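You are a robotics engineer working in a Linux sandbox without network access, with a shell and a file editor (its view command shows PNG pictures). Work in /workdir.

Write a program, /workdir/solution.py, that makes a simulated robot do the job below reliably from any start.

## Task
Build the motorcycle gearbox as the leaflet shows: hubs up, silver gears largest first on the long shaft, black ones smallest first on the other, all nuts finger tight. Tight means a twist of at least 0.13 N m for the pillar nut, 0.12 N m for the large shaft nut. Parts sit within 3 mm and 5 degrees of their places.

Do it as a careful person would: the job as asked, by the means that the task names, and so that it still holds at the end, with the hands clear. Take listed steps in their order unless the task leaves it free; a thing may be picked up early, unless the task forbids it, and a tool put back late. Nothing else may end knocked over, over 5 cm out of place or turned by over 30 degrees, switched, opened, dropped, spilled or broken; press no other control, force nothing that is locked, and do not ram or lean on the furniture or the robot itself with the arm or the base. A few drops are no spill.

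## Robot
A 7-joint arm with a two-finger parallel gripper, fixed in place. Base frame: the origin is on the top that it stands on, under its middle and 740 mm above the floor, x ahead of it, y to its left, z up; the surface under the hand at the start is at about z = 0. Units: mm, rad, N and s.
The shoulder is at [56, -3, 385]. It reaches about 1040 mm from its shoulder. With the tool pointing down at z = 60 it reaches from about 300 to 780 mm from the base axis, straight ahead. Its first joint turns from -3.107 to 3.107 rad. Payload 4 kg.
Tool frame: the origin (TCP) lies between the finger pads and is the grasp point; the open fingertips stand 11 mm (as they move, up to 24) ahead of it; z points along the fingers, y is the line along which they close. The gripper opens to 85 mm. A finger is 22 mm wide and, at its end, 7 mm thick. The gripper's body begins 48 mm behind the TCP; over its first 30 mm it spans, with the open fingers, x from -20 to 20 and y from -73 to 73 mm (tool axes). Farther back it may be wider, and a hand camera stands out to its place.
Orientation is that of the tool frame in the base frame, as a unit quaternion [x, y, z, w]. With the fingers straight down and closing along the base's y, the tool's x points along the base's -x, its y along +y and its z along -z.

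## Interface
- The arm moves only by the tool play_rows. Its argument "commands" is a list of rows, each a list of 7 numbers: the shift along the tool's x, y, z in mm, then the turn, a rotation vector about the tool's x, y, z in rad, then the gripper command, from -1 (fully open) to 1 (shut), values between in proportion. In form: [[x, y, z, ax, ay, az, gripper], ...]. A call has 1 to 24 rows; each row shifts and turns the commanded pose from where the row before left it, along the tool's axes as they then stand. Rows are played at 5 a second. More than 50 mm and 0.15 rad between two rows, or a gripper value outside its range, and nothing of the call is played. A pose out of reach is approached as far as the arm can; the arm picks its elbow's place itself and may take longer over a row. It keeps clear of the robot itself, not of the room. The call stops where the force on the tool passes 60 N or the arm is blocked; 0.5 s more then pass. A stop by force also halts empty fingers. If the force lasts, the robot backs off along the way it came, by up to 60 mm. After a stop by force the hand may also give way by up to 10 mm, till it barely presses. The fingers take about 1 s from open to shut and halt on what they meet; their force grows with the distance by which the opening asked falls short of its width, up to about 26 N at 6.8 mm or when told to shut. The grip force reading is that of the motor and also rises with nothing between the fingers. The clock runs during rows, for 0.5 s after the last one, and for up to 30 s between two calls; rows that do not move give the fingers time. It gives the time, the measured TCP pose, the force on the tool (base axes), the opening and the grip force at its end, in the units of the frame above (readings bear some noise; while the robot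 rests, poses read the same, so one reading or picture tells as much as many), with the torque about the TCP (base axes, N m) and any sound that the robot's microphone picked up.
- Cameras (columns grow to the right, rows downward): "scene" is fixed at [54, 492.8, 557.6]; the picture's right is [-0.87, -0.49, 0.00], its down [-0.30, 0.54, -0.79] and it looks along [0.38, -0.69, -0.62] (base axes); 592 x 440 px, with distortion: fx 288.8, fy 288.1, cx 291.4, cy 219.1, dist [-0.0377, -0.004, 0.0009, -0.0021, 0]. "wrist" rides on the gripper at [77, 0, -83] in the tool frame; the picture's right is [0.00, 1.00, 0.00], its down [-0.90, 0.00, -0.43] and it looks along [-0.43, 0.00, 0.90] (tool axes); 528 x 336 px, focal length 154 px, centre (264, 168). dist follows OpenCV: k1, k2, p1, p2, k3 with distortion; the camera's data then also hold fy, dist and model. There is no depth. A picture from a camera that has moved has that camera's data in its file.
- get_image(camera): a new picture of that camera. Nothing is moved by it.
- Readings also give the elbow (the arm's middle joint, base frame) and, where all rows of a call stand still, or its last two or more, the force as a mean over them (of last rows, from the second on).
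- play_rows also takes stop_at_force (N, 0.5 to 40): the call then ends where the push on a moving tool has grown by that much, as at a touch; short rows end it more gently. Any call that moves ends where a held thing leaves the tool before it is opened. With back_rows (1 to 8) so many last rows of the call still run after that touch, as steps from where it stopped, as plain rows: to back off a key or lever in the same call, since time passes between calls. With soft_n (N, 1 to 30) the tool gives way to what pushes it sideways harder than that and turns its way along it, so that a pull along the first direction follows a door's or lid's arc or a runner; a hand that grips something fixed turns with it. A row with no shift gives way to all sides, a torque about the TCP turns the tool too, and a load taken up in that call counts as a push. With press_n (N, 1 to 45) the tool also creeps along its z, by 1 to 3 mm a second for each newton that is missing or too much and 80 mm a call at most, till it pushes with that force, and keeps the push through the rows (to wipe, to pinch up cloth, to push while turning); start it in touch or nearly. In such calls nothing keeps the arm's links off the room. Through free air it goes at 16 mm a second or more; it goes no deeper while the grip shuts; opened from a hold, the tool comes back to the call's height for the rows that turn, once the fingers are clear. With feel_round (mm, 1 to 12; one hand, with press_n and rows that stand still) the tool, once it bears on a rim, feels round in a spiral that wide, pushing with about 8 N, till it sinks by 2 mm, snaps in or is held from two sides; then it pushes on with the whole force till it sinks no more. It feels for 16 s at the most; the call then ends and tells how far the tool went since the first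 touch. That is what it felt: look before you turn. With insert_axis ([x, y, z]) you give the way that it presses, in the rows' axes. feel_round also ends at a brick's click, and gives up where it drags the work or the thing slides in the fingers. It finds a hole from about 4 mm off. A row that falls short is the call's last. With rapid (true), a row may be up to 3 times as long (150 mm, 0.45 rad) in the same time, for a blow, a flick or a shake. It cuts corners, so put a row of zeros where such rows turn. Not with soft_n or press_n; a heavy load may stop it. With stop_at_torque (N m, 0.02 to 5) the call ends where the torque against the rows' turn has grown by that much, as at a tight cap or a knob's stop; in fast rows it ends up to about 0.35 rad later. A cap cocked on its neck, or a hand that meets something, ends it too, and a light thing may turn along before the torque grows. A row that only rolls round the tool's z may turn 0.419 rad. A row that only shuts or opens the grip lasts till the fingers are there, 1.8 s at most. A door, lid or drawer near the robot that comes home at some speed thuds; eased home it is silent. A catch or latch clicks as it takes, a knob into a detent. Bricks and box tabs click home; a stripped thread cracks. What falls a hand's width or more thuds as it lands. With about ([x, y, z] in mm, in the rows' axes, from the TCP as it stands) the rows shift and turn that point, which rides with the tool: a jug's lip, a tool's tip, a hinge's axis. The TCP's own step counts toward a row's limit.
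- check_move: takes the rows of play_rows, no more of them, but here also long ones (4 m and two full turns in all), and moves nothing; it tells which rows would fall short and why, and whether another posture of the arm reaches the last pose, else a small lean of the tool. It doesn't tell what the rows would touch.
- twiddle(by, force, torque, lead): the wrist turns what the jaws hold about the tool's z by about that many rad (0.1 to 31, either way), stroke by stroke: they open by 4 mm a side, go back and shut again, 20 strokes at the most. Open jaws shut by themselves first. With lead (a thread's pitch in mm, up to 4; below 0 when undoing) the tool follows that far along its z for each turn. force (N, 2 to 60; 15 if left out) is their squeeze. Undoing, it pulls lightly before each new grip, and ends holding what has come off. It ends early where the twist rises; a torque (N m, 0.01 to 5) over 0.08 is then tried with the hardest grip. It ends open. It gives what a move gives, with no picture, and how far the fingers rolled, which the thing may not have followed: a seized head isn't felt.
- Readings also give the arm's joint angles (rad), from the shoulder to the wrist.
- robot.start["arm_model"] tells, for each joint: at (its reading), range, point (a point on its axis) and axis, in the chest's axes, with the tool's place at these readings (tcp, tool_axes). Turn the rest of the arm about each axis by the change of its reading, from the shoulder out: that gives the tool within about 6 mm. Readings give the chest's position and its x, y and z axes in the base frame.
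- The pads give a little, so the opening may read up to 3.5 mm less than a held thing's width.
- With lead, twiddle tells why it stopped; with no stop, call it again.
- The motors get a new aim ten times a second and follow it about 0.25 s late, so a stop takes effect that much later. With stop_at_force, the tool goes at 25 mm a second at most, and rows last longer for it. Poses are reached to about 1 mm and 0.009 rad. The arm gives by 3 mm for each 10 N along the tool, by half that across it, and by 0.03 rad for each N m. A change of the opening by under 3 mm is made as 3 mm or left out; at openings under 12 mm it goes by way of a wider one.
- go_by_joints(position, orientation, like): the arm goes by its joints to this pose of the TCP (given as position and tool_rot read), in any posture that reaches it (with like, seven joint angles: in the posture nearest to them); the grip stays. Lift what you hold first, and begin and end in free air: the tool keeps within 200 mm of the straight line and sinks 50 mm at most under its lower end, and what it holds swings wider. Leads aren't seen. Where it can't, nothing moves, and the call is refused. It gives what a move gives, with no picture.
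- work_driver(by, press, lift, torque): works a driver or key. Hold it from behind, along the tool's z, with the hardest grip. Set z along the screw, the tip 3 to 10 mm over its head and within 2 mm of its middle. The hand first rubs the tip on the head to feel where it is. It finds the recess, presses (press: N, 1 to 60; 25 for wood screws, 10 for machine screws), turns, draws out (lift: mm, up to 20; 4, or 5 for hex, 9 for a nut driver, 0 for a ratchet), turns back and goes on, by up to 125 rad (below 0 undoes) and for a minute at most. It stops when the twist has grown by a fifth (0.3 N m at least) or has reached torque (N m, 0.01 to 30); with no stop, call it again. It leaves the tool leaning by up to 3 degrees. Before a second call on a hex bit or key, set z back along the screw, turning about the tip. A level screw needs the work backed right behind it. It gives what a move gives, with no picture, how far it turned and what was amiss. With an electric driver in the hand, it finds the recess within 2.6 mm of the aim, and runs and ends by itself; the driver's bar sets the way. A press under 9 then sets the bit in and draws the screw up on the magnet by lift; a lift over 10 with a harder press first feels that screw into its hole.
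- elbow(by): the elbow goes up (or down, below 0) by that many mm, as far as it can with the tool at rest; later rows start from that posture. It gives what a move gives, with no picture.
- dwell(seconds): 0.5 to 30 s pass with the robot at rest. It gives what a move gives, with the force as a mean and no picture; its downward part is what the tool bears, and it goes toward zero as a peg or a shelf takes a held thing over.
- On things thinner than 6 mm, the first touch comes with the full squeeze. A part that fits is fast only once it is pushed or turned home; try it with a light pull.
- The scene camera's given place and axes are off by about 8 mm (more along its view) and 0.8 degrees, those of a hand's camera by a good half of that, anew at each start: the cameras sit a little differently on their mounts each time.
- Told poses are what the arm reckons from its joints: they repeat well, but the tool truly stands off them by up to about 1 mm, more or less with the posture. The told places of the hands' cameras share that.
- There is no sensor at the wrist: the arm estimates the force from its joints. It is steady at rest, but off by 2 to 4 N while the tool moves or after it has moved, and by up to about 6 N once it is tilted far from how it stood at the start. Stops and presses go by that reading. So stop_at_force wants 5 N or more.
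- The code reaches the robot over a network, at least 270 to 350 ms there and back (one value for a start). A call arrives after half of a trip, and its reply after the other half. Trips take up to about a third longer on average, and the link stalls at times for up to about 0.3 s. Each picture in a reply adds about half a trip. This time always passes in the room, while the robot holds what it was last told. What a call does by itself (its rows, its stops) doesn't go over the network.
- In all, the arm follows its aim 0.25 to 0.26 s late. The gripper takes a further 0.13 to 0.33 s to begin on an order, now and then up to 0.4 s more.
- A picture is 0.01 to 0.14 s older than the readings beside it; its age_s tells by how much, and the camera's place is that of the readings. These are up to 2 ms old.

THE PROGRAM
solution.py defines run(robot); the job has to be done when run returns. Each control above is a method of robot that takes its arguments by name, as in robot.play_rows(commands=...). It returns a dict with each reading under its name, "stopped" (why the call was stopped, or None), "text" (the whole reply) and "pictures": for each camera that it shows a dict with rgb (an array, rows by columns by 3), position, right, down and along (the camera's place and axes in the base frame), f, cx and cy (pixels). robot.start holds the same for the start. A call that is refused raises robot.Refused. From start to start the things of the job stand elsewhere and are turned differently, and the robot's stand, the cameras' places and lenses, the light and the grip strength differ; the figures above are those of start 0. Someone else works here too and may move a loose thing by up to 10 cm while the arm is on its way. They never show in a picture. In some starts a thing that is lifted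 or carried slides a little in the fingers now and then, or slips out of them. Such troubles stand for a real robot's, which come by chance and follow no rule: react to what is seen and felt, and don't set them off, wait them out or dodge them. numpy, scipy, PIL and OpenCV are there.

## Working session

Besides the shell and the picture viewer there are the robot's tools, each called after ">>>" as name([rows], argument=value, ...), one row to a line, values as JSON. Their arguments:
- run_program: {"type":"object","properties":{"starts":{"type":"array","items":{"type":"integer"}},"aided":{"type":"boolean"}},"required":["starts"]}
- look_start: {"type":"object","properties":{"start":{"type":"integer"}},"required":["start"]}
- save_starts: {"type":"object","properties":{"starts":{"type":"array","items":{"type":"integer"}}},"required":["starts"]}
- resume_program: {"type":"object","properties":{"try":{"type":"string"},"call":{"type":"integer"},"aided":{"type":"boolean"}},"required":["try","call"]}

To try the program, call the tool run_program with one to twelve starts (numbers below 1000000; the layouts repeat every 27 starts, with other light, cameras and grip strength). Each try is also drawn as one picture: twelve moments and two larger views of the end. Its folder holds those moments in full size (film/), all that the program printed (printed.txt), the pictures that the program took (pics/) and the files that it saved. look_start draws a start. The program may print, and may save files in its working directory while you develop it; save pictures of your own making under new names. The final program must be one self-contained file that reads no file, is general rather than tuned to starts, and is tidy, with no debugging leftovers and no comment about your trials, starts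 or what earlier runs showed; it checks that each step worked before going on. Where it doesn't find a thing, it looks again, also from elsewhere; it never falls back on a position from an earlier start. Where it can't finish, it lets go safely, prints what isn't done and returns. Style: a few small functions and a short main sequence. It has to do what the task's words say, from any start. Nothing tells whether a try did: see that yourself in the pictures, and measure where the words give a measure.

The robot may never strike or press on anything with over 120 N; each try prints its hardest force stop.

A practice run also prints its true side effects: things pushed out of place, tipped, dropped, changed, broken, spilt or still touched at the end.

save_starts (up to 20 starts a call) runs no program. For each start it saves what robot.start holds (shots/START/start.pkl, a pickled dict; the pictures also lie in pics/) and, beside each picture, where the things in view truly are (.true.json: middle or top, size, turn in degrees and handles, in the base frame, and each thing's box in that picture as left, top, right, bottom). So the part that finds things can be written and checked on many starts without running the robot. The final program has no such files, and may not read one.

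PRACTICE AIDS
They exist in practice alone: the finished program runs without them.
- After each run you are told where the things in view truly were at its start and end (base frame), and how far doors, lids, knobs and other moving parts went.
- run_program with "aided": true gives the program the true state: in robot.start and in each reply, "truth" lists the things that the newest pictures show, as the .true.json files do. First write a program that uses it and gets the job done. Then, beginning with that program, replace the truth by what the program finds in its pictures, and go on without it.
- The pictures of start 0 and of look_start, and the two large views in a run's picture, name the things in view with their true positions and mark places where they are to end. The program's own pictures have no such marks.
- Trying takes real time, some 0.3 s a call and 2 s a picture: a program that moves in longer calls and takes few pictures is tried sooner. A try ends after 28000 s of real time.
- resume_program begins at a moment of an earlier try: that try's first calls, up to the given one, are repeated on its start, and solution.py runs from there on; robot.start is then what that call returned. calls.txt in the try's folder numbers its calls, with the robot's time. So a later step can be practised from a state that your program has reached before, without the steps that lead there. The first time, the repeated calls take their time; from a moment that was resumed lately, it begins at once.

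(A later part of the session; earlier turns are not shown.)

View /workdir/runs/036_start403/film.png

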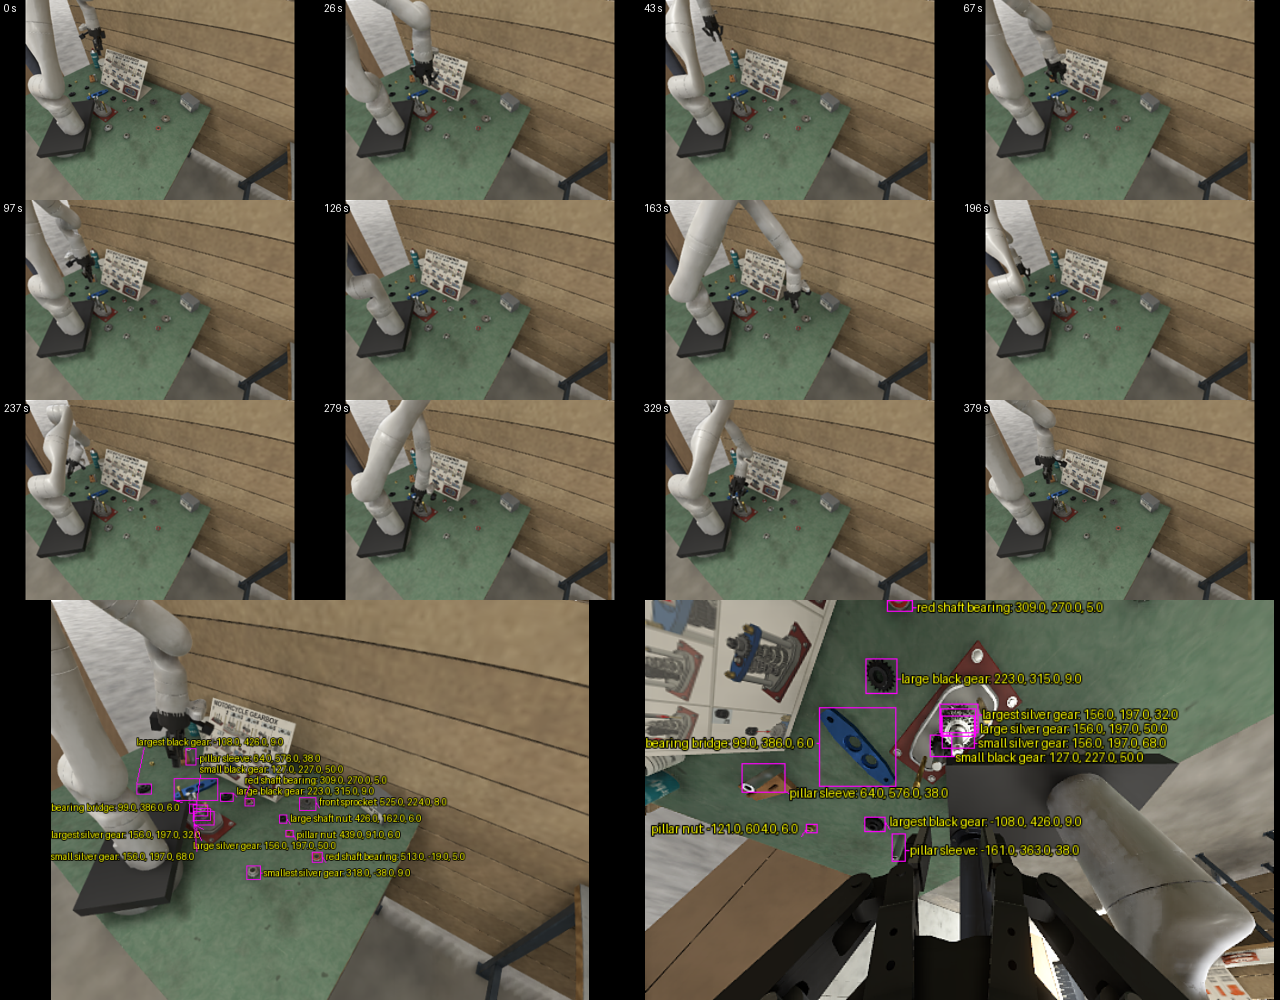

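>>> run_program(starts=[431,432,433,434,435,436,437,438,439,440,441,442])

```text
start 431: the program ran to its end; ended at 2436 s after 965 calls; force stops 0; side effects: none; picture: runs/044_start431/film.png
truly, at the start (base frame, mm): largest silver gear middle [660.0, 185.0, 9.0], turned -8.0 degrees; smallest black gear middle [163.0, 326.0, 9.0], turned 117.0 degrees; large silver gear middle [666.0, -85.0, 9.0], turned 165.0 degrees; small black gear middle [263.0, -142.0, 9.0], turned -165.0 degrees; small silver gear middle [728.0, 30.0, 9.0], turned -40.0 degrees; large black gear middle [487.0, 147.0, 9.0], turned -158.0 degrees; smallest silver gear middle [493.0, 235.0, 9.0], turned -88.0 degrees; largest black gear middle [554.0, -85.0, 9.0], turned 9.0 degrees; pillar sleeve middle [341.0, 6.0, 38.0], turned -179.0 degrees; red shaft bearing middle [761.0, -96.0, 5.0], turned -127.0 degrees; pillar sleeve middle [238.0, 51.0, 38.0], turned 85.0 degrees; red shaft bearing middle [752.0, 247.0, 5.0], turned -53.0 degrees; bearing bridge middle [339.0, 187.0, 6.0], turned -8.0 degrees; front sprocket middle [861.0, 283.0, 8.0], turned -80.0 degrees; pillar nut middle [821.0, 30.0, 6.0], turned 149.0 degrees; large shaft nut middle [962.0, -26.0, 6.0], turned -41.0 degrees
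truly, at the end (base frame, mm): largest silver gear middle [521.0, 50.0, 32.0], turned 15.0 degrees; smallest black gear middle [479.0, 50.0, 32.0], turned 128.0 degrees; large silver gear middle [521.0, 50.0, 50.0], turned 163.0 degrees; small black gear middle [479.0, 50.0, 50.0], turned 127.0 degrees; small silver gear middle [521.0, 50.0, 68.0], turned -38.0 degrees; large black gear middle [479.0, 50.0, 68.0], turned -167.0 degrees; smallest silver gear middle [521.0, 50.0, 86.0], turned -41.0 degrees; largest black gear middle [479.0, 50.0, 86.0], turned 21.0 degrees; pillar sleeve middle [570.0, 50.0, 58.0], turned -180.0 degrees; pillar sleeve middle [430.0, 51.0, 58.0], turned 87.0 degrees; red shaft bearing middle [479.0, 50.0, 104.0], turned -74.0 degrees; bearing bridge middle [500.0, 50.0, 102.0], turned 0.0 degrees; front sprocket middle [521.0, 50.0, 117.0], turned -104.0 degrees; pillar nut middle [570.0, 50.0, 113.0], turned -78.0 degrees; pillar nut middle [430.0, 50.0, 113.0], turned 143.0 degrees; large shaft nut middle [521.0, 50.0, 131.0], turned -31.0 degrees
The gearbox is built.

start 432: the program ran to its end; ended at 1909 s after 884 calls; force stops 0; side effects: none; picture: runs/044_start432/film.png
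truly, at the start (base frame, mm): largest silver gear middle [699.0, -286.0, 9.0], turned 57.0 degrees; smallest black gear middle [549.0, -52.0, 9.0], turned 83.0 degrees; large silver gear middle [598.0, -228.0, 9.0], turned 105.0 degrees; small black gear middle [330.0, 30.0, 9.0], turned -36.0 degrees; small silver gear middle [763.0, -445.0, 9.0], turned 126.0 degrees; large black gear middle [419.0, 256.0, 9.0], turned -178.0 degrees; smallest silver gear middle [774.0, -338.0, 9.0], turned -135.0 degrees; largest black gear middle [265.0, -187.0, 9.0], turned -143.0 degrees; pillar sleeve middle [448.0, 147.0, 38.0], turned -106.0 degrees; red shaft bearing middle [602.0, 1.0, 5.0], turned -146.0 degrees; pillar sleeve middle [498.0, 130.0, 38.0], turned -178.0 degrees; red shaft bearing middle [605.0, -126.0, 5.0], turned 41.0 degrees; bearing bridge middle [487.0, 72.0, 6.0], turned 178.0 degrees; front sprocket middle [844.0, -225.0, 8.0], turned 110.0 degrees; pillar nut middle [217.0, 320.0, 6.0], turned 98.0 degrees; pillar nut middle [628.0, -443.0, 6.0], turned 143.0 degrees
truly, at the end (base frame, mm): largest silver gear middle [475.0, -121.0, 32.0], turned 60.0 degrees; smallest black gear middle [445.0, -91.0, 32.0], turned 69.0 degrees; large silver gear middle [475.0, -121.0, 50.0], turned 129.0 degrees; small black gear middle [445.0, -91.0, 50.0], turned -91.0 degrees; small silver gear middle [474.0, -121.0, 68.0], turned 125.0 degrees; large black gear middle [445.0, -91.0, 68.0], turned 66.0 degrees; largest black gear middle [444.0, -91.0, 86.0], turned -91.0 degrees; pillar sleeve middle [509.0, -156.0, 58.0], turned -106.0 degrees; red shaft bearing middle [445.0, -91.0, 104.0], turned -114.0 degrees; pillar sleeve middle [410.0, -57.0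, 58.0], turned -161.0 degrees; bearing bridge middle [459.0, -106.0, 102.0], turned 135.0 degrees; front sprocket middle [474.0, -121.0, 117.0], turned 116.0 degrees; pillar nut middle [410.0, -57.0, 113.0], turned 113.0 degrees; pillar nut middle [509.0, -156.0, 113.0], turned 138.0 degrees; large shaft nut middle [474.0, -121.0, 131.0], turned 107.0 degrees; leaflet middle [699.0, 134.0, 133.0], turned -46.0 degrees
The gearbox is built.

start 433: the program ran to its end; ended at 1712 s after 791 calls; force stops 0; side effects: none; picture: runs/044_start433/film.png
truly, at the start (base frame, mm): largest silver gear middle [324.0, -270.0, 9.0], turned -103.0 degrees; smallest black gear middle [360.0, -159.0, 9.0], turned 23.0 degrees; large silver gear middle [163.0, -307.0, 9.0], turned 89.0 degrees; small black gear middle [755.0, 52.0, 9.0], turned -89.0 degrees; small silver gear middle [-6.0, -164.0, 9.0], turned -69.0 degrees; large black gear middle [469.0, 40.0, 9.0], turned 115.0 degrees; smallest silver gear middle [88.0, -376.0, 9.0], turned -122.0 degrees; largest black gear middle [191.0, 126.0, 9.0], turned 127.0 degrees; pillar sleeve middle [584.0, 194.0, 38.0], turned 64.0 degrees; red shaft bearing middle [434.0, -52.0, 5.0], turned -91.0 degrees; pillar sleeve middle [514.0, 200.0, 38.0], turned 147.0 degrees; red shaft bearing middle [106.0, -237.0, 5.0], turned -74.0 degrees; bearing bridge middle [608.0, 258.0, 6.0], turned -69.0 degrees; front sprocket middle [313.0, -498.0, 8.0], turned 40.0 degrees; pillar nut middle [797.0, 176.0, 6.0], turned -102.0 degrees; pillar nut middle [248.0, -232.0, 6.0], turned 104.0 degrees
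truly, at the end (base frame, mm): largest silver gear middle [303.0, -50.0, 32.0], turned -14.0 degrees; smallest black gear middle [333.0, -20.0, 32.0], turned 24.0 degrees; large silver gear middle [303.0, -50.0, 50.0], turned 163.0 degrees; small black gear middle [333.0, -21.0, 50.0], turned -156.0 degrees; small silver gear middle [303.0, -50.0, 68.0], turned 51.0 degrees; large black gear middle [333.0, -20.0, 68.0], turned 136.0 degrees; largest black gear middle [333.0, -20.0, 86.0], turned 111.0 degrees; pillar sleeve middle [368.0, 14.0, 58.0], turned 62.0 degrees; pillar sleeve middle [268.0, -85.0, 58.0], turned 132.0 degrees; red shaft bearing middle [333.0, -21.0, 104.0], turned 11.0 degrees; bearing bridge middle [318.0, -36.0, 102.0], turned -135.0 degrees; front sprocket middle [303.0, -50.0, 117.0], turned -156.0 degrees; pillar nut middle [368.0, 14.0, 113.0], turned 58.0 degrees; pillar nut middle [269.0, -85.0, 113.0], turned -111.0 degrees; large shaft nut middle [303.0, -50.0, 131.0], turned -165.0 degrees; leaflet middle [560.0, -280.0, 133.0], turned -133.0 degrees
The gearbox is built.

start 434: the program ran to its end; ended at 1765 s after 807 calls; force stops 0; side effects: none; picture: runs/044_start434/film.png
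truly, at the start (base frame, mm): largest silver gear middle [482.0, 41.0, 9.0], turned 36.0 degrees; smallest black gear middle [322.0, 496.0, 9.0], turned -139.0 degrees; large silver gear middle [369.0, 277.0, 9.0], turned -11.0 degrees; small black gear middle [134.0, 514.0, 9.0], turned 0.0 degrees; small silver gear middle [270.0, -47.0, 9.0], turned 173.0 degrees; large black gear middle [264.0, 554.0, 9.0], turned -86.0 degrees; smallest silver gear middle [379.0, -39.0, 9.0], turned -66.0 degrees; largest black gear middle [50.0, 428.0, 9.0], turned -125.0 degrees; pillar sleeve middle [260.0, 634.0, 38.0], turned -92.0 degrees; red shaft bearing middle [394.0, 378.0, 5.0], turned 147.0 degrees; pillar sleeve middle [116.0, 572.0, 38.0], turned 175.0 degrees; red shaft bearing middle [208.0, 86.0, 5.0], turned -16.0 degrees; bearing bridge middle [489.0, 655.0, 6.0], turned -79.0 degrees; front sprocket middle [392.0, 147.0, 8.0], turned -150.0 degrees; pillar nut middle [390.0, 484.0, 6.0], turned 114.0 degrees; pillar nut middle [436.0, 294.0, 6.0], turned -67.0 degrees
truly, at the end (base frame, mm): largest silver gear middle [250.0, 279.0, 32.0], turned -16.0 degrees; large silver gear middle [250.0, 279.0, 50.0], turned 10.0 degrees; small silver gear middle [250.0, 279.0, 68.0], turned -103.0 degrees; largest black gear middle [250.0, 321.0, 86.0], turned -162.0 degrees; pillar sleeve middle [250.0, 370.0, 58.0], turned 145.0 degrees; red shaft bearing middle [250.0, 321.0, 104.0], turned 2.0 degrees; bearing bridge middle [250.0, 300.0, 102.0], turned -90.0 degrees; front sprocket middle [250.0, 279.0, 117.0], turned -116.0 degrees; pillar nut middle [250.0, 370.0, 113.0], turned 87.0 degrees; pillar nut middle [250.0, 230.0, 113.0], turned 122.0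 degrees; large shaft nut middle [250.0, 279.0, 131.0], turned -32.0 degrees; leaflet middle [574.0, 334.0, 133.0], turned -90.0 degrees
The gearbox is built.

start 435: the program ran to its end; ended at 1899 s after 824 calls; force stops 0; side effects: none; picture: runs/044_start435/film.png
truly, at the start (base frame, mm): largest silver gear middle [612.0, 255.0, 9.0], turned -120.0 degrees; smallest black gear middle [176.0, 360.0, 9.0], turned -140.0 degrees; large silver gear middle [411.0, 85.0, 9.0], turned -164.0 degrees; small black gear middle [314.0, 377.0, 9.0], turned 4.0 degrees; small silver gear middle [492.0, 295.0, 9.0], turned 124.0 degrees; large black gear middle [-11.0, 441.0, 9.0], turned 3.0 degrees; smallest silver gear middle [708.0, 290.0, 9.0], turned 8.0 degrees; largest black gear middle [229.0, 86.0, 9.0], turned 97.0 degrees; pillar sleeve middle [244.0, 301.0, 44.0], turned 23.0 degrees; red shaft bearing middle [687.0, 487.0, 5.0], turned -93.0 degrees; pillar sleeve middle [-166.0, 330.0, 38.0], turned -82.0 degrees; red shaft bearing middle [650.0, 334.0, 5.0], turned 20.0 degrees; bearing bridge middle [28.0, 286.0, 6.0], turned 91.0 degrees; front sprocket middle [574.0, 519.0, 8.0], turned -23.0 degrees; pillar nut middle [111.0, 287.0, 6.0], turned -20.0 degrees; pillar nut middle [551.0, 403.0, 6.0], turned 68.0 degrees
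truly, at the end (base frame, mm): largest silver gear middle [321.0, 250.0, 32.0], turned -87.0 degrees; large silver gear middle [321.0, 250.0, 50.0], turned -127.0 degrees; small silver gear middle [321.0, 250.0, 68.0], turned 138.0 degrees; large black gear middle [279.0, 250.0, 68.0], turned 180.0 degrees; largest black gear middle [279.0, 250.0, 86.0], turned 81.0 degrees; pillar sleeve middle [370.0, 250.0, 58.0], turned -51.0 degrees; red shaft bearing middle [279.0, 250.0, 104.0], turned 83.0 degrees; pillar sleeve middle [230.0, 250.0, 58.0], turned 164.0 degrees; bearing bridge middle [300.0, 250.0, 102.0], turned 0.0 degrees; front sprocket middle [321.0, 250.0, 117.0], turned 112.0 degrees; pillar nut middle [370.0, 250.0, 113.0], turned -6.0 degrees; pillar nut middle [230.0, 250.0, 113.0], turned 161.0 degrees; large shaft nut middle [321.0, 250.0, 131.0], turned 55.0 degrees; leaflet middle [273.0, 572.0, 133.0], turned 7.0 degrees
The gearbox is built.

start 436: the program ran to its end; ended at 1796 s after 753 calls; force stops 0; side effects: none; picture: runs/044_start436/film.png
truly, at the start (base frame, mm): largest silver gear middle [298.0, -302.0, 9.0], turned -55.0 degrees; smallest black gear middle [171.0, 13.0, 9.0], turned 88.0 degrees; large silver gear middle [162.0, -216.0, 9.0], turned 42.0 degrees; small black gear middle [790.0, 210.0, 9.0], turned 123.0 degrees; small silver gear middle [306.0, -466.0, 9.0], turned -30.0 degrees; large black gear middle [452.0, -84.0, 9.0], turned 42.0 degrees; smallest silver gear middle [333.0, -201.0, 9.0], turned -160.0 degrees; largest black gear middle [445.0, 150.0, 9.0], turned 5.0 degrees; pillar sleeve middle [513.0, 188.0, 38.0], turned -169.0 degrees; red shaft bearing middle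 [152.0, -401.0, 5.0], turned -76.0 degrees; pillar sleeve middle [576.0, 198.0, 38.0], turned -36.0 degrees; red shaft bearing middle [148.0, -478.0, 5.0], turned 111.0 degrees; bearing bridge middle [269.0, 156.0, 6.0], turned 134.0 degrees; front sprocket middle [-2.0, -360.0, 8.0], turned -61.0 degrees; pillar nut middle [682.0, 60.0, 6.0], turned 126.0 degrees; pillar nut middle [279.0, -227.0, 6.0], turned -109.0 degrees
truly, at the end (base frame, mm): largest silver gear middle [268.0, -85.0, 32.0], turned 131.0 degrees; large silver gear middle [268.0, -85.0, 50.0], turned 122.0 degrees; small silver gear middle [268.0, -86.0, 68.0], turned -168.0 degrees; pillar sleeve middle [233.0, -120.0, 58.0], turned 176.0 degrees; red shaft bearing middle [298.0, -56.0, 104.0], turned -115.0 degrees; bearing bridge middle [283.0, -70.0, 102.0], turned -135.0 degrees; front sprocket middle [268.0, -86.0, 117.0], turned 134.0 degrees; pillar nut middle [332.0, -21.0, 113.0], turned 6.0 degrees; pillar nut middle [233.0, -120.0, 113.0], turned 25.0 degrees; large shaft nut middle [268.0, -85.0, 131.0], turned -165.0 degrees; leaflet middle [532.0, -296.0, 133.0], turned -137.0 degrees
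The gearbox is built.

start 437: the program ran to its end; ended at 1528 s after 640 calls; force stops 0; side effects: none; picture: runs/044_start437/film.png
truly, at the start (base frame, mm): largest silver gear middle [298.0, 78.0, 9.0], turned -155.0 degrees; smallest black gear middle [272.0, 820.0, 9.0], turned 139.0 degrees; large silver gear middle [391.0, 430.0, 9.0], turned -6.0 degrees; small black gear middle [63.0, 462.0, 9.0], turned -145.0 degrees; small silver gear middle [399.0, 313.0, 9.0], turned -90.0 degrees; large black gear middle [179.0, 740.0, 9.0], turned -23.0 degrees; smallest silver gear middle [281.0, 193.0, 9.0], turned -31.0 degrees; largest black gear middle [272.0, 656.0, 9.0], turned 125.0 degrees; pillar sleeve middle [208.0, 582.0, 38.0], turned -30.0 degrees; red shaft bearing middle [359.0, -40.0, 5.0], turned -137.0 degrees; pillar sleeve middle [395.0, 669.0, 38.0], turned -25.0 degrees; red shaft bearing middle [410.0, 131.0, 5.0], turned -99.0 degrees; bearing bridge middle [475.0, 667.0, 6.0], turned 81.0 degrees; front sprocket middle [398.0, 41.0, 8.0], turned -5.0 degrees; pillar nut middle [272.0, 556.0, 6.0], turned -175.0 degrees; pillar nut middle [366.0, 223.0, 6.0], turned 88.0 degrees
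truly, at the end (base frame, mm): pillar sleeve middle [250.0, 470.0, 58.0], turned -30.0 degrees; red shaft bearing middle [250.0, 421.0, 104.0], turned -80.0 degrees; bearing bridge middle [250.0, 400.0, 102.0], turned 90.0 degrees; front sprocket middle [250.0, 379.0, 117.0], turned 46.0 degrees; pillar nut middle [250.0, 470.0, 113.0], turned 137.0 degrees; pillar nut middle [250.0, 330.0, 113.0], turned 62.0 degrees; large shaft nut middle [250.0, 379.0, 131.0], turned 90.0 degrees; leaflet middle [591.0, 331.0, 133.0], turned -93.0 degrees
The gearbox is built.

start 438: the program ran to its end; ended at 1748 s after 759 calls; force stops 1, the hardest at 69 N; side effects: none; picture: runs/044_start438/film.png
truly, at the start (base frame, mm): largest silver gear middle [373.0, -263.0, 9.0], turned 0.0 degrees; smallest black gear middle [441.0, 305.0, 9.0], turned 159.0 degrees; large silver gear middle [352.0, 29.0, 9.0], turned 165.0 degrees; small black gear middle [246.0, 444.0, 9.0], turned -86.0 degrees; small silver gear middle [243.0, -97.0, 9.0], turned -174.0 degrees; large black gear middle [443.0, 518.0, 9.0], turned 150.0 degrees; smallest silver gear middle [201.0, -311.0, 9.0], turned -157.0 degrees; largest black gear middle [204.0, 304.0, 9.0], turned -123.0 degrees; pillar sleeve middle [139.0, 415.0, 38.0], turned 144.0 degrees; red shaft bearing middle [357.0, 123.0, 5.0], turned -118.0 degrees; pillar sleeve middle [376.0, 583.0, 38.0], turned -17.0 degrees; red shaft bearing middle [332.0, -360.0, 5.0], turned 101.0 degrees; bearing bridge middle [317.0, 319.0, 6.0], turned -75.0 degrees; front sprocket middle [486.0, -180.0, 8.0], turned -5.0 degrees; pillar nut middle [95.0, 375.0, 6.0], turned 97.0 degrees; pillar nut middle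 [419.0, -57.0, 6.0], turned 65.0 degrees
truly, at the end (base frame, mm): largest silver gear middle [250.0, 79.0, 32.0], turned 110.0 degrees; large silver gear middle [250.0, 79.0, 50.0], turned -133.0 degrees; small silver gear middle [250.0, 79.0, 68.0], turned -74.0 degrees; pillar sleeve middle [250.0, 30.0, 58.0], turned 131.0 degrees; red shaft bearing middle [250.0, 121.0, 104.0], turned -147.0 degrees; bearing bridge middle [250.0, 100.0, 102.0], turned -90.0 degrees; front sprocket middle [250.0, 79.0, 117.0], turned -33.0 degrees; pillar nut middle [250.0, 170.0, 113.0], turned 47.0 degrees; pillar nut middle [250.0, 30.0, 113.0], turned -160.0 degrees; large shaft nut middle [250.0, 79.0, 131.0], turned 95.0 degrees; leaflet middle [583.0, 110.0, 133.0], turned -92.0 degrees
The gearbox is built.

start 439: the program ran to its end; ended at 1529 s after 660 calls; force stops 0; side effects: none; picture: runs/044_start439/film.png
truly, at the start (base frame, mm): largest silver gear middle [307.0, -245.0, 9.0], turned -16.0 degrees; smallest black gear middle [284.0, 82.0, 9.0], turned 152.0 degrees; large silver gear middle [149.0, -154.0, 9.0], turned 48.0 degrees; small black gear middle [386.0, -87.0, 9.0], turned 65.0 degrees; small silver gear middle [352.0, -165.0, 9.0], turned -124.0 degrees; large black gear middle [335.0, 173.0, 9.0], turned 131.0 degrees; smallest silver gear middle [179.0, -299.0, 9.0], turned -84.0 degrees; largest black gear middle [554.0, 122.0, 9.0], turned 55.0 degrees; pillar sleeve middle [682.0, 29.0, 9.0], turned 73.0 degrees; red shaft bearing middle [456.0, -118.0, 5.0], turned -108.0 degrees; pillar sleeve middle [357.0, 115.0, 38.0], turned 49.0 degrees; red shaft bearing middle [59.0, -251.0, 5.0], turned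 -9.0 degrees; bearing bridge middle [579.0, 2.0, 6.0], turned -131.0 degrees; front sprocket middle [228.0, -392.0, 8.0], turned -44.0 degrees; pillar nut middle [433.0, 79.0, 6.0], turned 50.0 degrees; pillar nut middle [102.0, -446.0, 6.0], turned 79.0 degrees
truly, at the end (base frame, mm): largest silver gear middle [303.0, -50.0, 32.0], turned 26.0 degrees; smallest black gear middle [333.0, -20.0, 32.0], turned 136.0 degrees; large silver gear middle [303.0, -50.0, 50.0], turned 119.0 degrees; small black gear middle [333.0, -21.0, 50.0], turned 137.0 degrees; small silver gear middle [303.0, -50.0, 68.0], turned -82.0 degrees; large black gear middle [333.0, -21.0, 68.0], turned 86.0 degrees; largest black gear middle [333.0, -21.0, 86.0], turned 58.0 degrees; pillar sleeve middle [368.0, 14.0, 58.0], turned 60.0 degrees; pillar sleeve middle [268.0, -85.0, 58.0], turned 49.0 degrees; red shaft bearing middle [333.0, -20.0, 104.0], turned 68.0 degrees; bearing bridge middle [318.0, -36.0, 102.0], turned -135.0 degrees; front sprocket middle [304.0, -50.0, 117.0], turned 15.0 degrees; pillar nut middle [269.0, -85.0, 113.0], turned 97.0 degrees; pillar nut middle [368.0, 14.0, 113.0], turned 126.0 degrees; large shaft nut middle [303.0, -50.0, 131.0], turned -165.0 degrees; leaflet middle [553.0, -275.0, 133.0], turned -133.0 degrees
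The gearbox is built.

start 440: the program ran to its end; ended at 1520 s after 606 calls; force stops 0; side effects: none; picture: runs/044_start440/film.png
truly, at the start (base frame, mm): largest silver gear middle [41.0, -250.0, 9.0], turned -113.0 degrees; smallest black gear middle [506.0, 311.0, 9.0], turned 144.0 degrees; large silver gear middle [450.0, 85.0, 9.0], turned -127.0 degrees; small black gear middle [365.0, 305.0, 9.0], turned -163.0 degrees; small silver gear middle [413.0, -103.0, 9.0], turned -104.0 degrees; large black gear middle [762.0, 262.0, 9.0], turned -106.0 degrees; smallest silver gear middle [171.0, -319.0, 9.0], turned 85.0 degrees; largest black gear middle [274.0, 198.0, 9.0], turned -43.0 degrees; pillar sleeve middle [598.0, 14.0, 38.0], turned 25.0 degrees; red shaft bearing middle [493.0, -122.0, 5.0], turned -165.0 degrees; pillar sleeve middle [349.0, 122.0, 38.0], turned -162.0 degrees; red shaft bearing middle [340.0, -403.0, 5.0], turned 54.0 degrees; bearing bridge middle [784.0, 109.0, 6.0], turned 33.0 degrees; front sprocket middle [147.0, -182.0, 8.0], turned 175.0 degrees; pillar nut middle [535.0, 82.0, 6.0], turned 28.0 degrees; pillar nut middle [386.0, -170.0, 6.0], turned 134.0 degrees
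truly, at the end (base frame, mm): largest silver gear middle [303.0, -50.0, 32.0], turned -4.0 degrees; smallest black gear middle [333.0, -21.0, 32.0], turned 92.0 degrees; large silver gear middle [303.0, -50.0, 50.0], turned -134.0 degrees; small black gear middle [333.0, -20.0, 50.0], turned -168.0 degrees; small silver gear middle [304.0, -50.0, 68.0], turned -94.0 degrees; large black gear middle [333.0, -20.0, 68.0], turned -60.0 degrees; largest black gear middle [333.0, -20.0, 86.0], turned -62.0 degrees; pillar sleeve middle [368.0, 14.0, 58.0], turned 40.0 degrees; pillar sleeve middle [268.0, -85.0, 58.0], turned -178.0 degrees; red shaft bearing middle [333.0, -21.0, 104.0], turned -39.0 degrees; bearing bridge middle [318.0, -35.0, 102.0], turned -135.0 degrees; front sprocket middle [303.0, -50.0, 117.0], turned -128.0 degrees; pillar nut middle [269.0, -85.0, 113.0], turned 98.0 degrees; pillar nut middle [368.0, 14.0, 113.0], turned 129.0 degrees; large shaft nut middle [303.0, -50.0, 131.0], turned -104.0 degrees; leaflet middle [575.0, -242.0, 133.0], turned -133.0 degrees
The gearbox is built.

start 441: the program ran to its end; ended at 2190 s after 959 calls; force stops 0; side effects: none; picture: runs/044_start441/film.png
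truly, at the start (base frame, mm): largest silver gear middle [739.0, 39.0, 9.0], turned 21.0 degrees; smallest black gear middle [154.0, 143.0, 9.0], turned -43.0 degrees; large silver gear middle [375.0, 195.0, 9.0], turned 111.0 degrees; small black gear middle [248.0, 231.0, 9.0], turned 44.0 degrees; small silver gear middle [493.0, -23.0, 9.0], turned -131.0 degrees; large black gear middle [139.0, 227.0, 9.0], turned -140.0 degrees; smallest silver gear middle [496.0, -150.0, 9.0], turned 141.0 degrees; largest black gear middle [-5.0, 422.0, 9.0], turned 136.0 degrees; pillar sleeve middle [42.0, 276.0, 38.0], turned 59.0 degrees; red shaft bearing middle [505.0, 87.0, 5.0], turned 176.0 degrees; pillar sleeve middle [211.0, 342.0, 38.0], turned 65.0 degrees; red shaft bearing middle [541.0, -108.0, 5.0], turned 130.0 degrees; bearing bridge middle [236.0, 380.0, 6.0], turned 134.0 degrees; front sprocket middle [711.0, -94.0, 8.0], turned 13.0 degrees; pillar nut middle [360.0, 273.0, 6.0], turned -53.0 degrees; pillar nut middle [556.0, -242.0, 6.0], turned 91.0 degrees
truly, at the end (base frame, mm): largest silver gear middle [333.0, 21.0, 32.0], turned 110.0 degrees; smallest black gear middle [303.0, 50.0, 32.0], turned 31.0 degrees; large silver gear middle [333.0, 20.0, 50.0], turned 138.0 degrees; small black gear middle [303.0, 50.0, 50.0], turned -38.0 degrees; small silver gear middle [333.0, 20.0, 68.0], turned -130.0 degrees; large black gear middle [303.0, 50.0, 68.0], turned -87.0 degrees; largest black gear middle [303.0, 50.0, 86.0], turned 29.0 degrees; pillar sleeve middle [269.0, 85.0, 58.0], turned 91.0 degrees; red shaft bearing middle [304.0, 50.0, 104.0], turned 158.0 degrees; bearing bridge middle [318.0, 35.0, 102.0], turned -45.0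 degrees; front sprocket middle [333.0, 20.0, 117.0], turned 74.0 degrees; pillar nut middle [368.0, -14.0, 113.0], turned 67.0 degrees; pillar nut middle [269.0, 85.0, 113.0], turned 14.0 degrees; large shaft nut middle [333.0, 20.0, 131.0], turned 90.0 degrees; leaflet middle [516.0, 297.0, 133.0], turned -44.0 degrees
The gearbox is built.

start 442: the program ran to its end; ended at 1818 s after 875 calls; force stops 0; side effects: none; picture: runs/044_start442/film.png
truly, at the start (base frame, mm): largest silver gear middle [180.0, -224.0, 9.0], turned -133.0 degrees; smallest black gear middle [348.0, 139.0, 9.0], turned 65.0 degrees; large silver gear middle [308.0, -32.0, 9.0], turned 102.0 degrees; small black gear middle [534.0, 461.0, 9.0], turned 88.0 degrees; small silver gear middle [433.0, 144.0, 9.0], turned -108.0 degrees; large black gear middle [84.0, 482.0, 9.0], turned -90.0 degrees; smallest silver gear middle [403.0, -314.0, 9.0], turned 22.0 degrees; largest black gear middle [230.0, 524.0, 9.0], turned -132.0 degrees; pillar sleeve middle [421.0, 421.0, 50.0], turned 98.0 degrees; red shaft bearing middle [436.0, 2.0, 5.0], turned -124.0 degrees; pillar sleeve middle [485.0, 417.0, 10.0], turned 77.0 degrees; red shaft bearing middle [410.0, -113.0, 5.0], turned -79.0 degrees; bearing bridge middle [377.0, 369.0, 6.0], turned -137.0 degrees; front sprocket middle [316.0, -161.0, 8.0], turned -55.0 degrees; pillar nut middle [392.0, 222.0, 6.0], turned 172.0 degrees; pillar nut middle [208.0, -316.0, 6.0], turned -53.0 degrees
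truly, at the end (base frame, mm): largest silver gear middle [250.0, 129.0, 32.0], turned -14.0 degrees; large silver gear middle [250.0, 129.0, 50.0], turned 168.0 degrees; small silver gear middle [250.0, 129.0, 68.0], turned 177.0 degrees; largest black gear middle [250.0, 171.0, 86.0], turned -135.0 degrees; pillar sleeve middle [250.0, 80.0, 58.0], turned 113.0 degrees; pillar sleeve middle [250.0, 220.0, 58.0], turned -145.0 degrees; red shaft bearing middle [250.0, 171.0, 104.0], turned 1.0 degrees; bearing bridge middle [250.0, 150.0, 102.0], turned 90.0 degrees; front sprocket middle [250.0, 129.0, 117.0], turned -69.0 degrees; pillar nut middle [250.0, 80.0, 113.0], turned 12.0 degrees; pillar nut middle [250.0, 220.0, 113.0], turned 35.0 degrees; large shaft nut middle [250.0, 129.0, 131.0], turned -35.0 degrees; leaflet middle [590.0, 42.0, 133.0], turned -90.0 degrees
The gearbox is built.
```

```bash
cd /workdir; cmp solution.py tmp/final_043.py && cmp solution.py runs/044_start431/solution.py && echo same
```

```text
same
```

```bash
cd /workdir; cmp solution.py runs/044_start438/solution.py && echo same; ls runs/044_start438 runs/044_start438/film; grep -v -E "^[0-9]+ [0-9.]+ s [a-z_]+$" runs/044_start438/calls.txt | head; for s in runs/044_start*; do echo $s $(cat $s/printed.txt | tr '\n' '|'); done; grep -n -E "open\(|pickle|truth|import " solution.py
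```

```text
same
runs/044_start438:
calls.txt
film
film.png
pics
printed.txt
solution.py

runs/044_start438/film:
00_0s.png
01_49s.png
02_111s.png
03_188s.png
04_266s.png
05_428s.png
06_593s.png
07_904s.png
08_1059s.png
09_1241s.png
10_1530s.png
11_1748s.png
runs/044_start431 The gearbox is built.|
runs/044_start432 The gearbox is built.|
runs/044_start433 The gearbox is built.|
runs/044_start434 The gearbox is built.|
runs/044_start435 The gearbox is built.|
runs/044_start436 The gearbox is built.|
runs/044_start437 The gearbox is built.|
runs/044_start438 The gearbox is built.|
runs/044_start439 The gearbox is built.|
runs/044_start440 The gearbox is built.|
runs/044_start441 The gearbox is built.|
runs/044_start442 The gearbox is built.|
7:from collections import namedtuple
8:from contextlib import suppress
9:from itertools import product
11:import cv2
12:import numpy as np
13:from scipy import ndimage
14:from scipy.optimize import least_squares, linear_sum_assignment
15:from scipy.sparse.csgraph import dijkstra
16:from scipy.spatial.distance import cdist
17:from scipy.spatial.transform import Rotation
```

View /workdir/runs/044_start438/film.png

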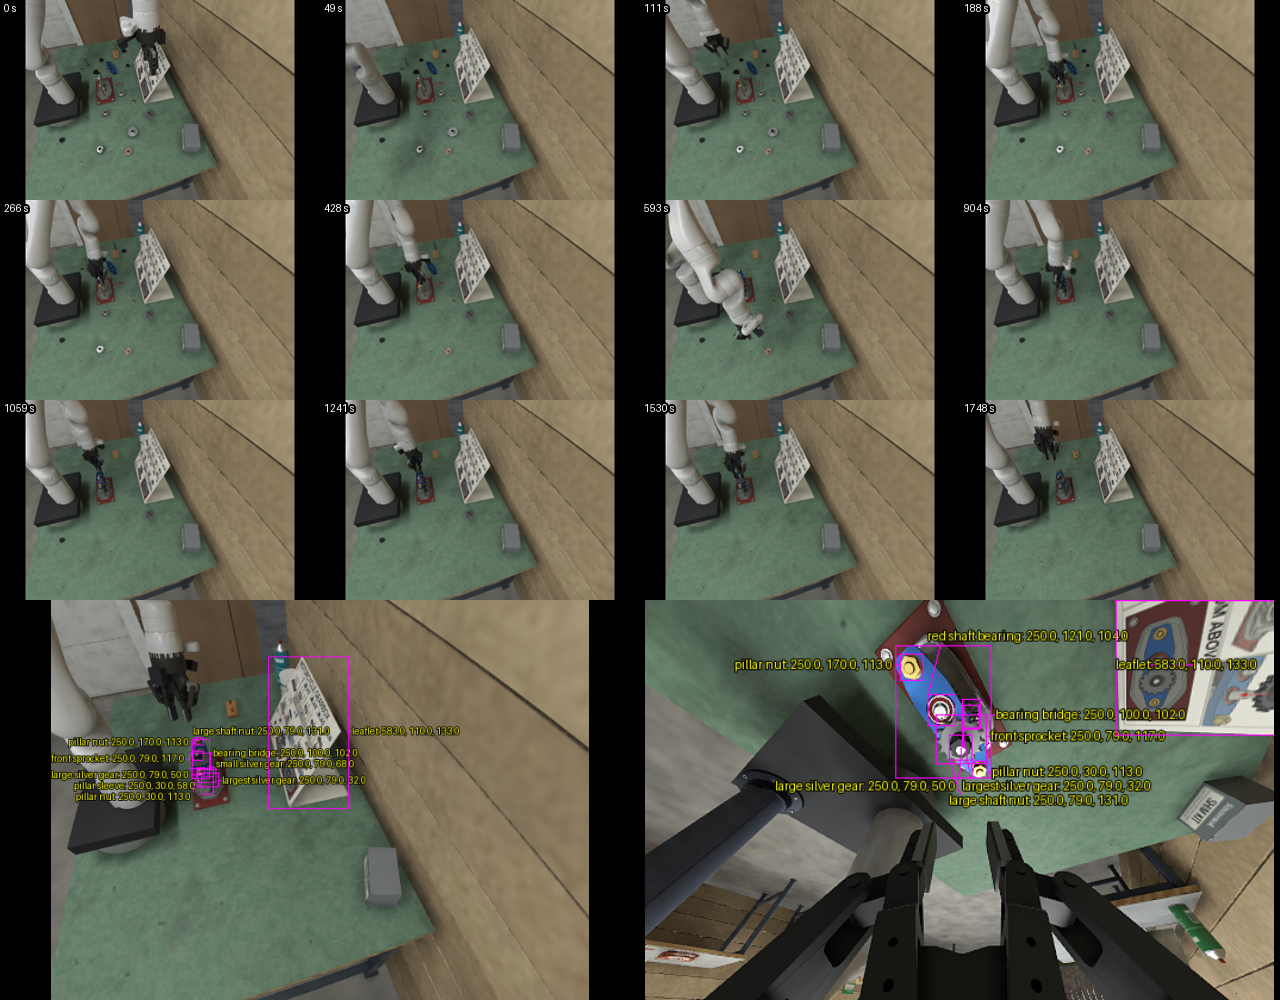

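View /workdir/runs/044_start437/film.png

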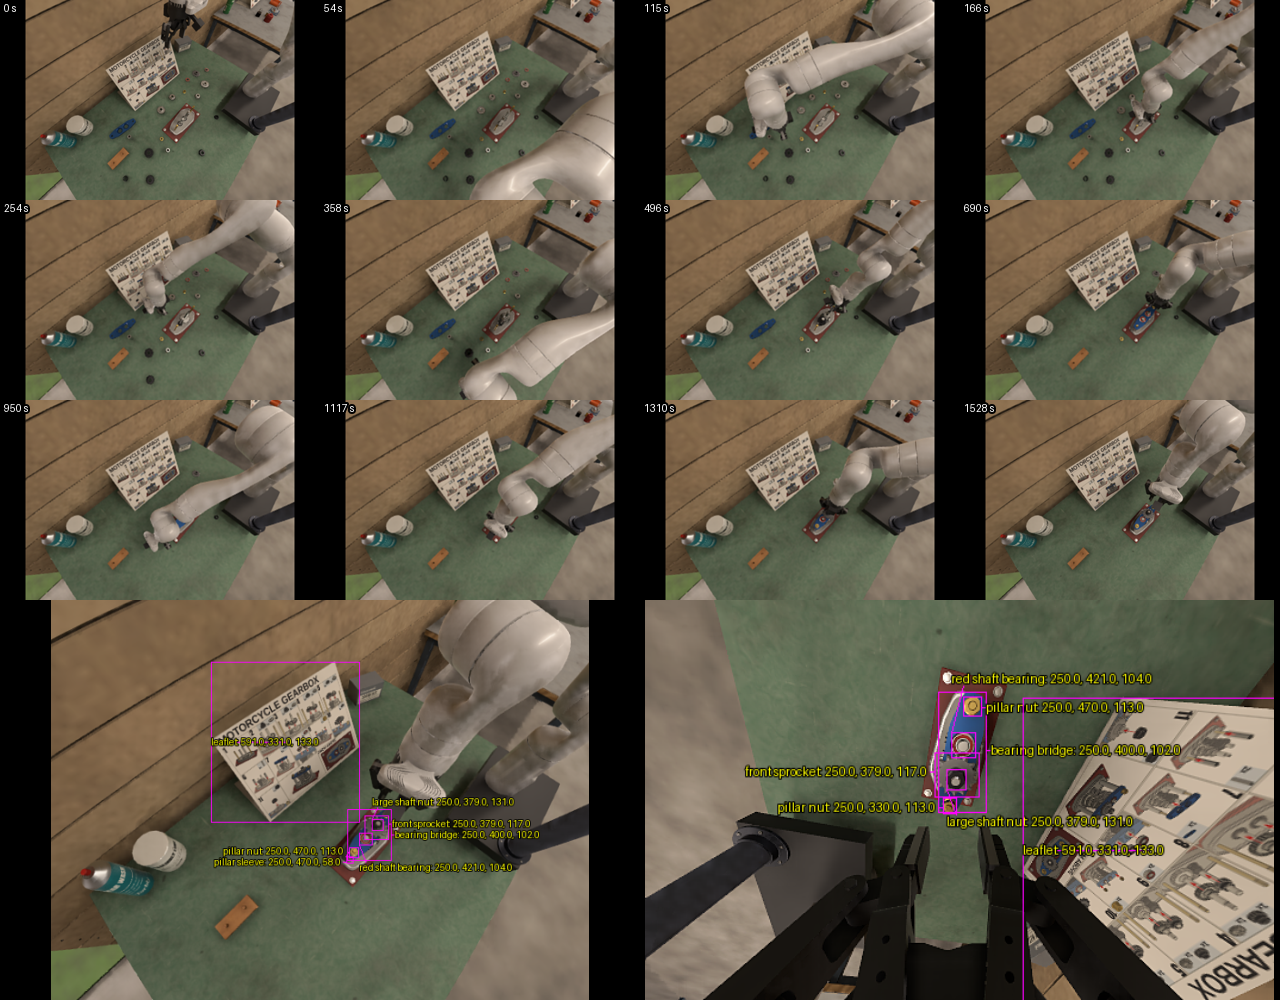

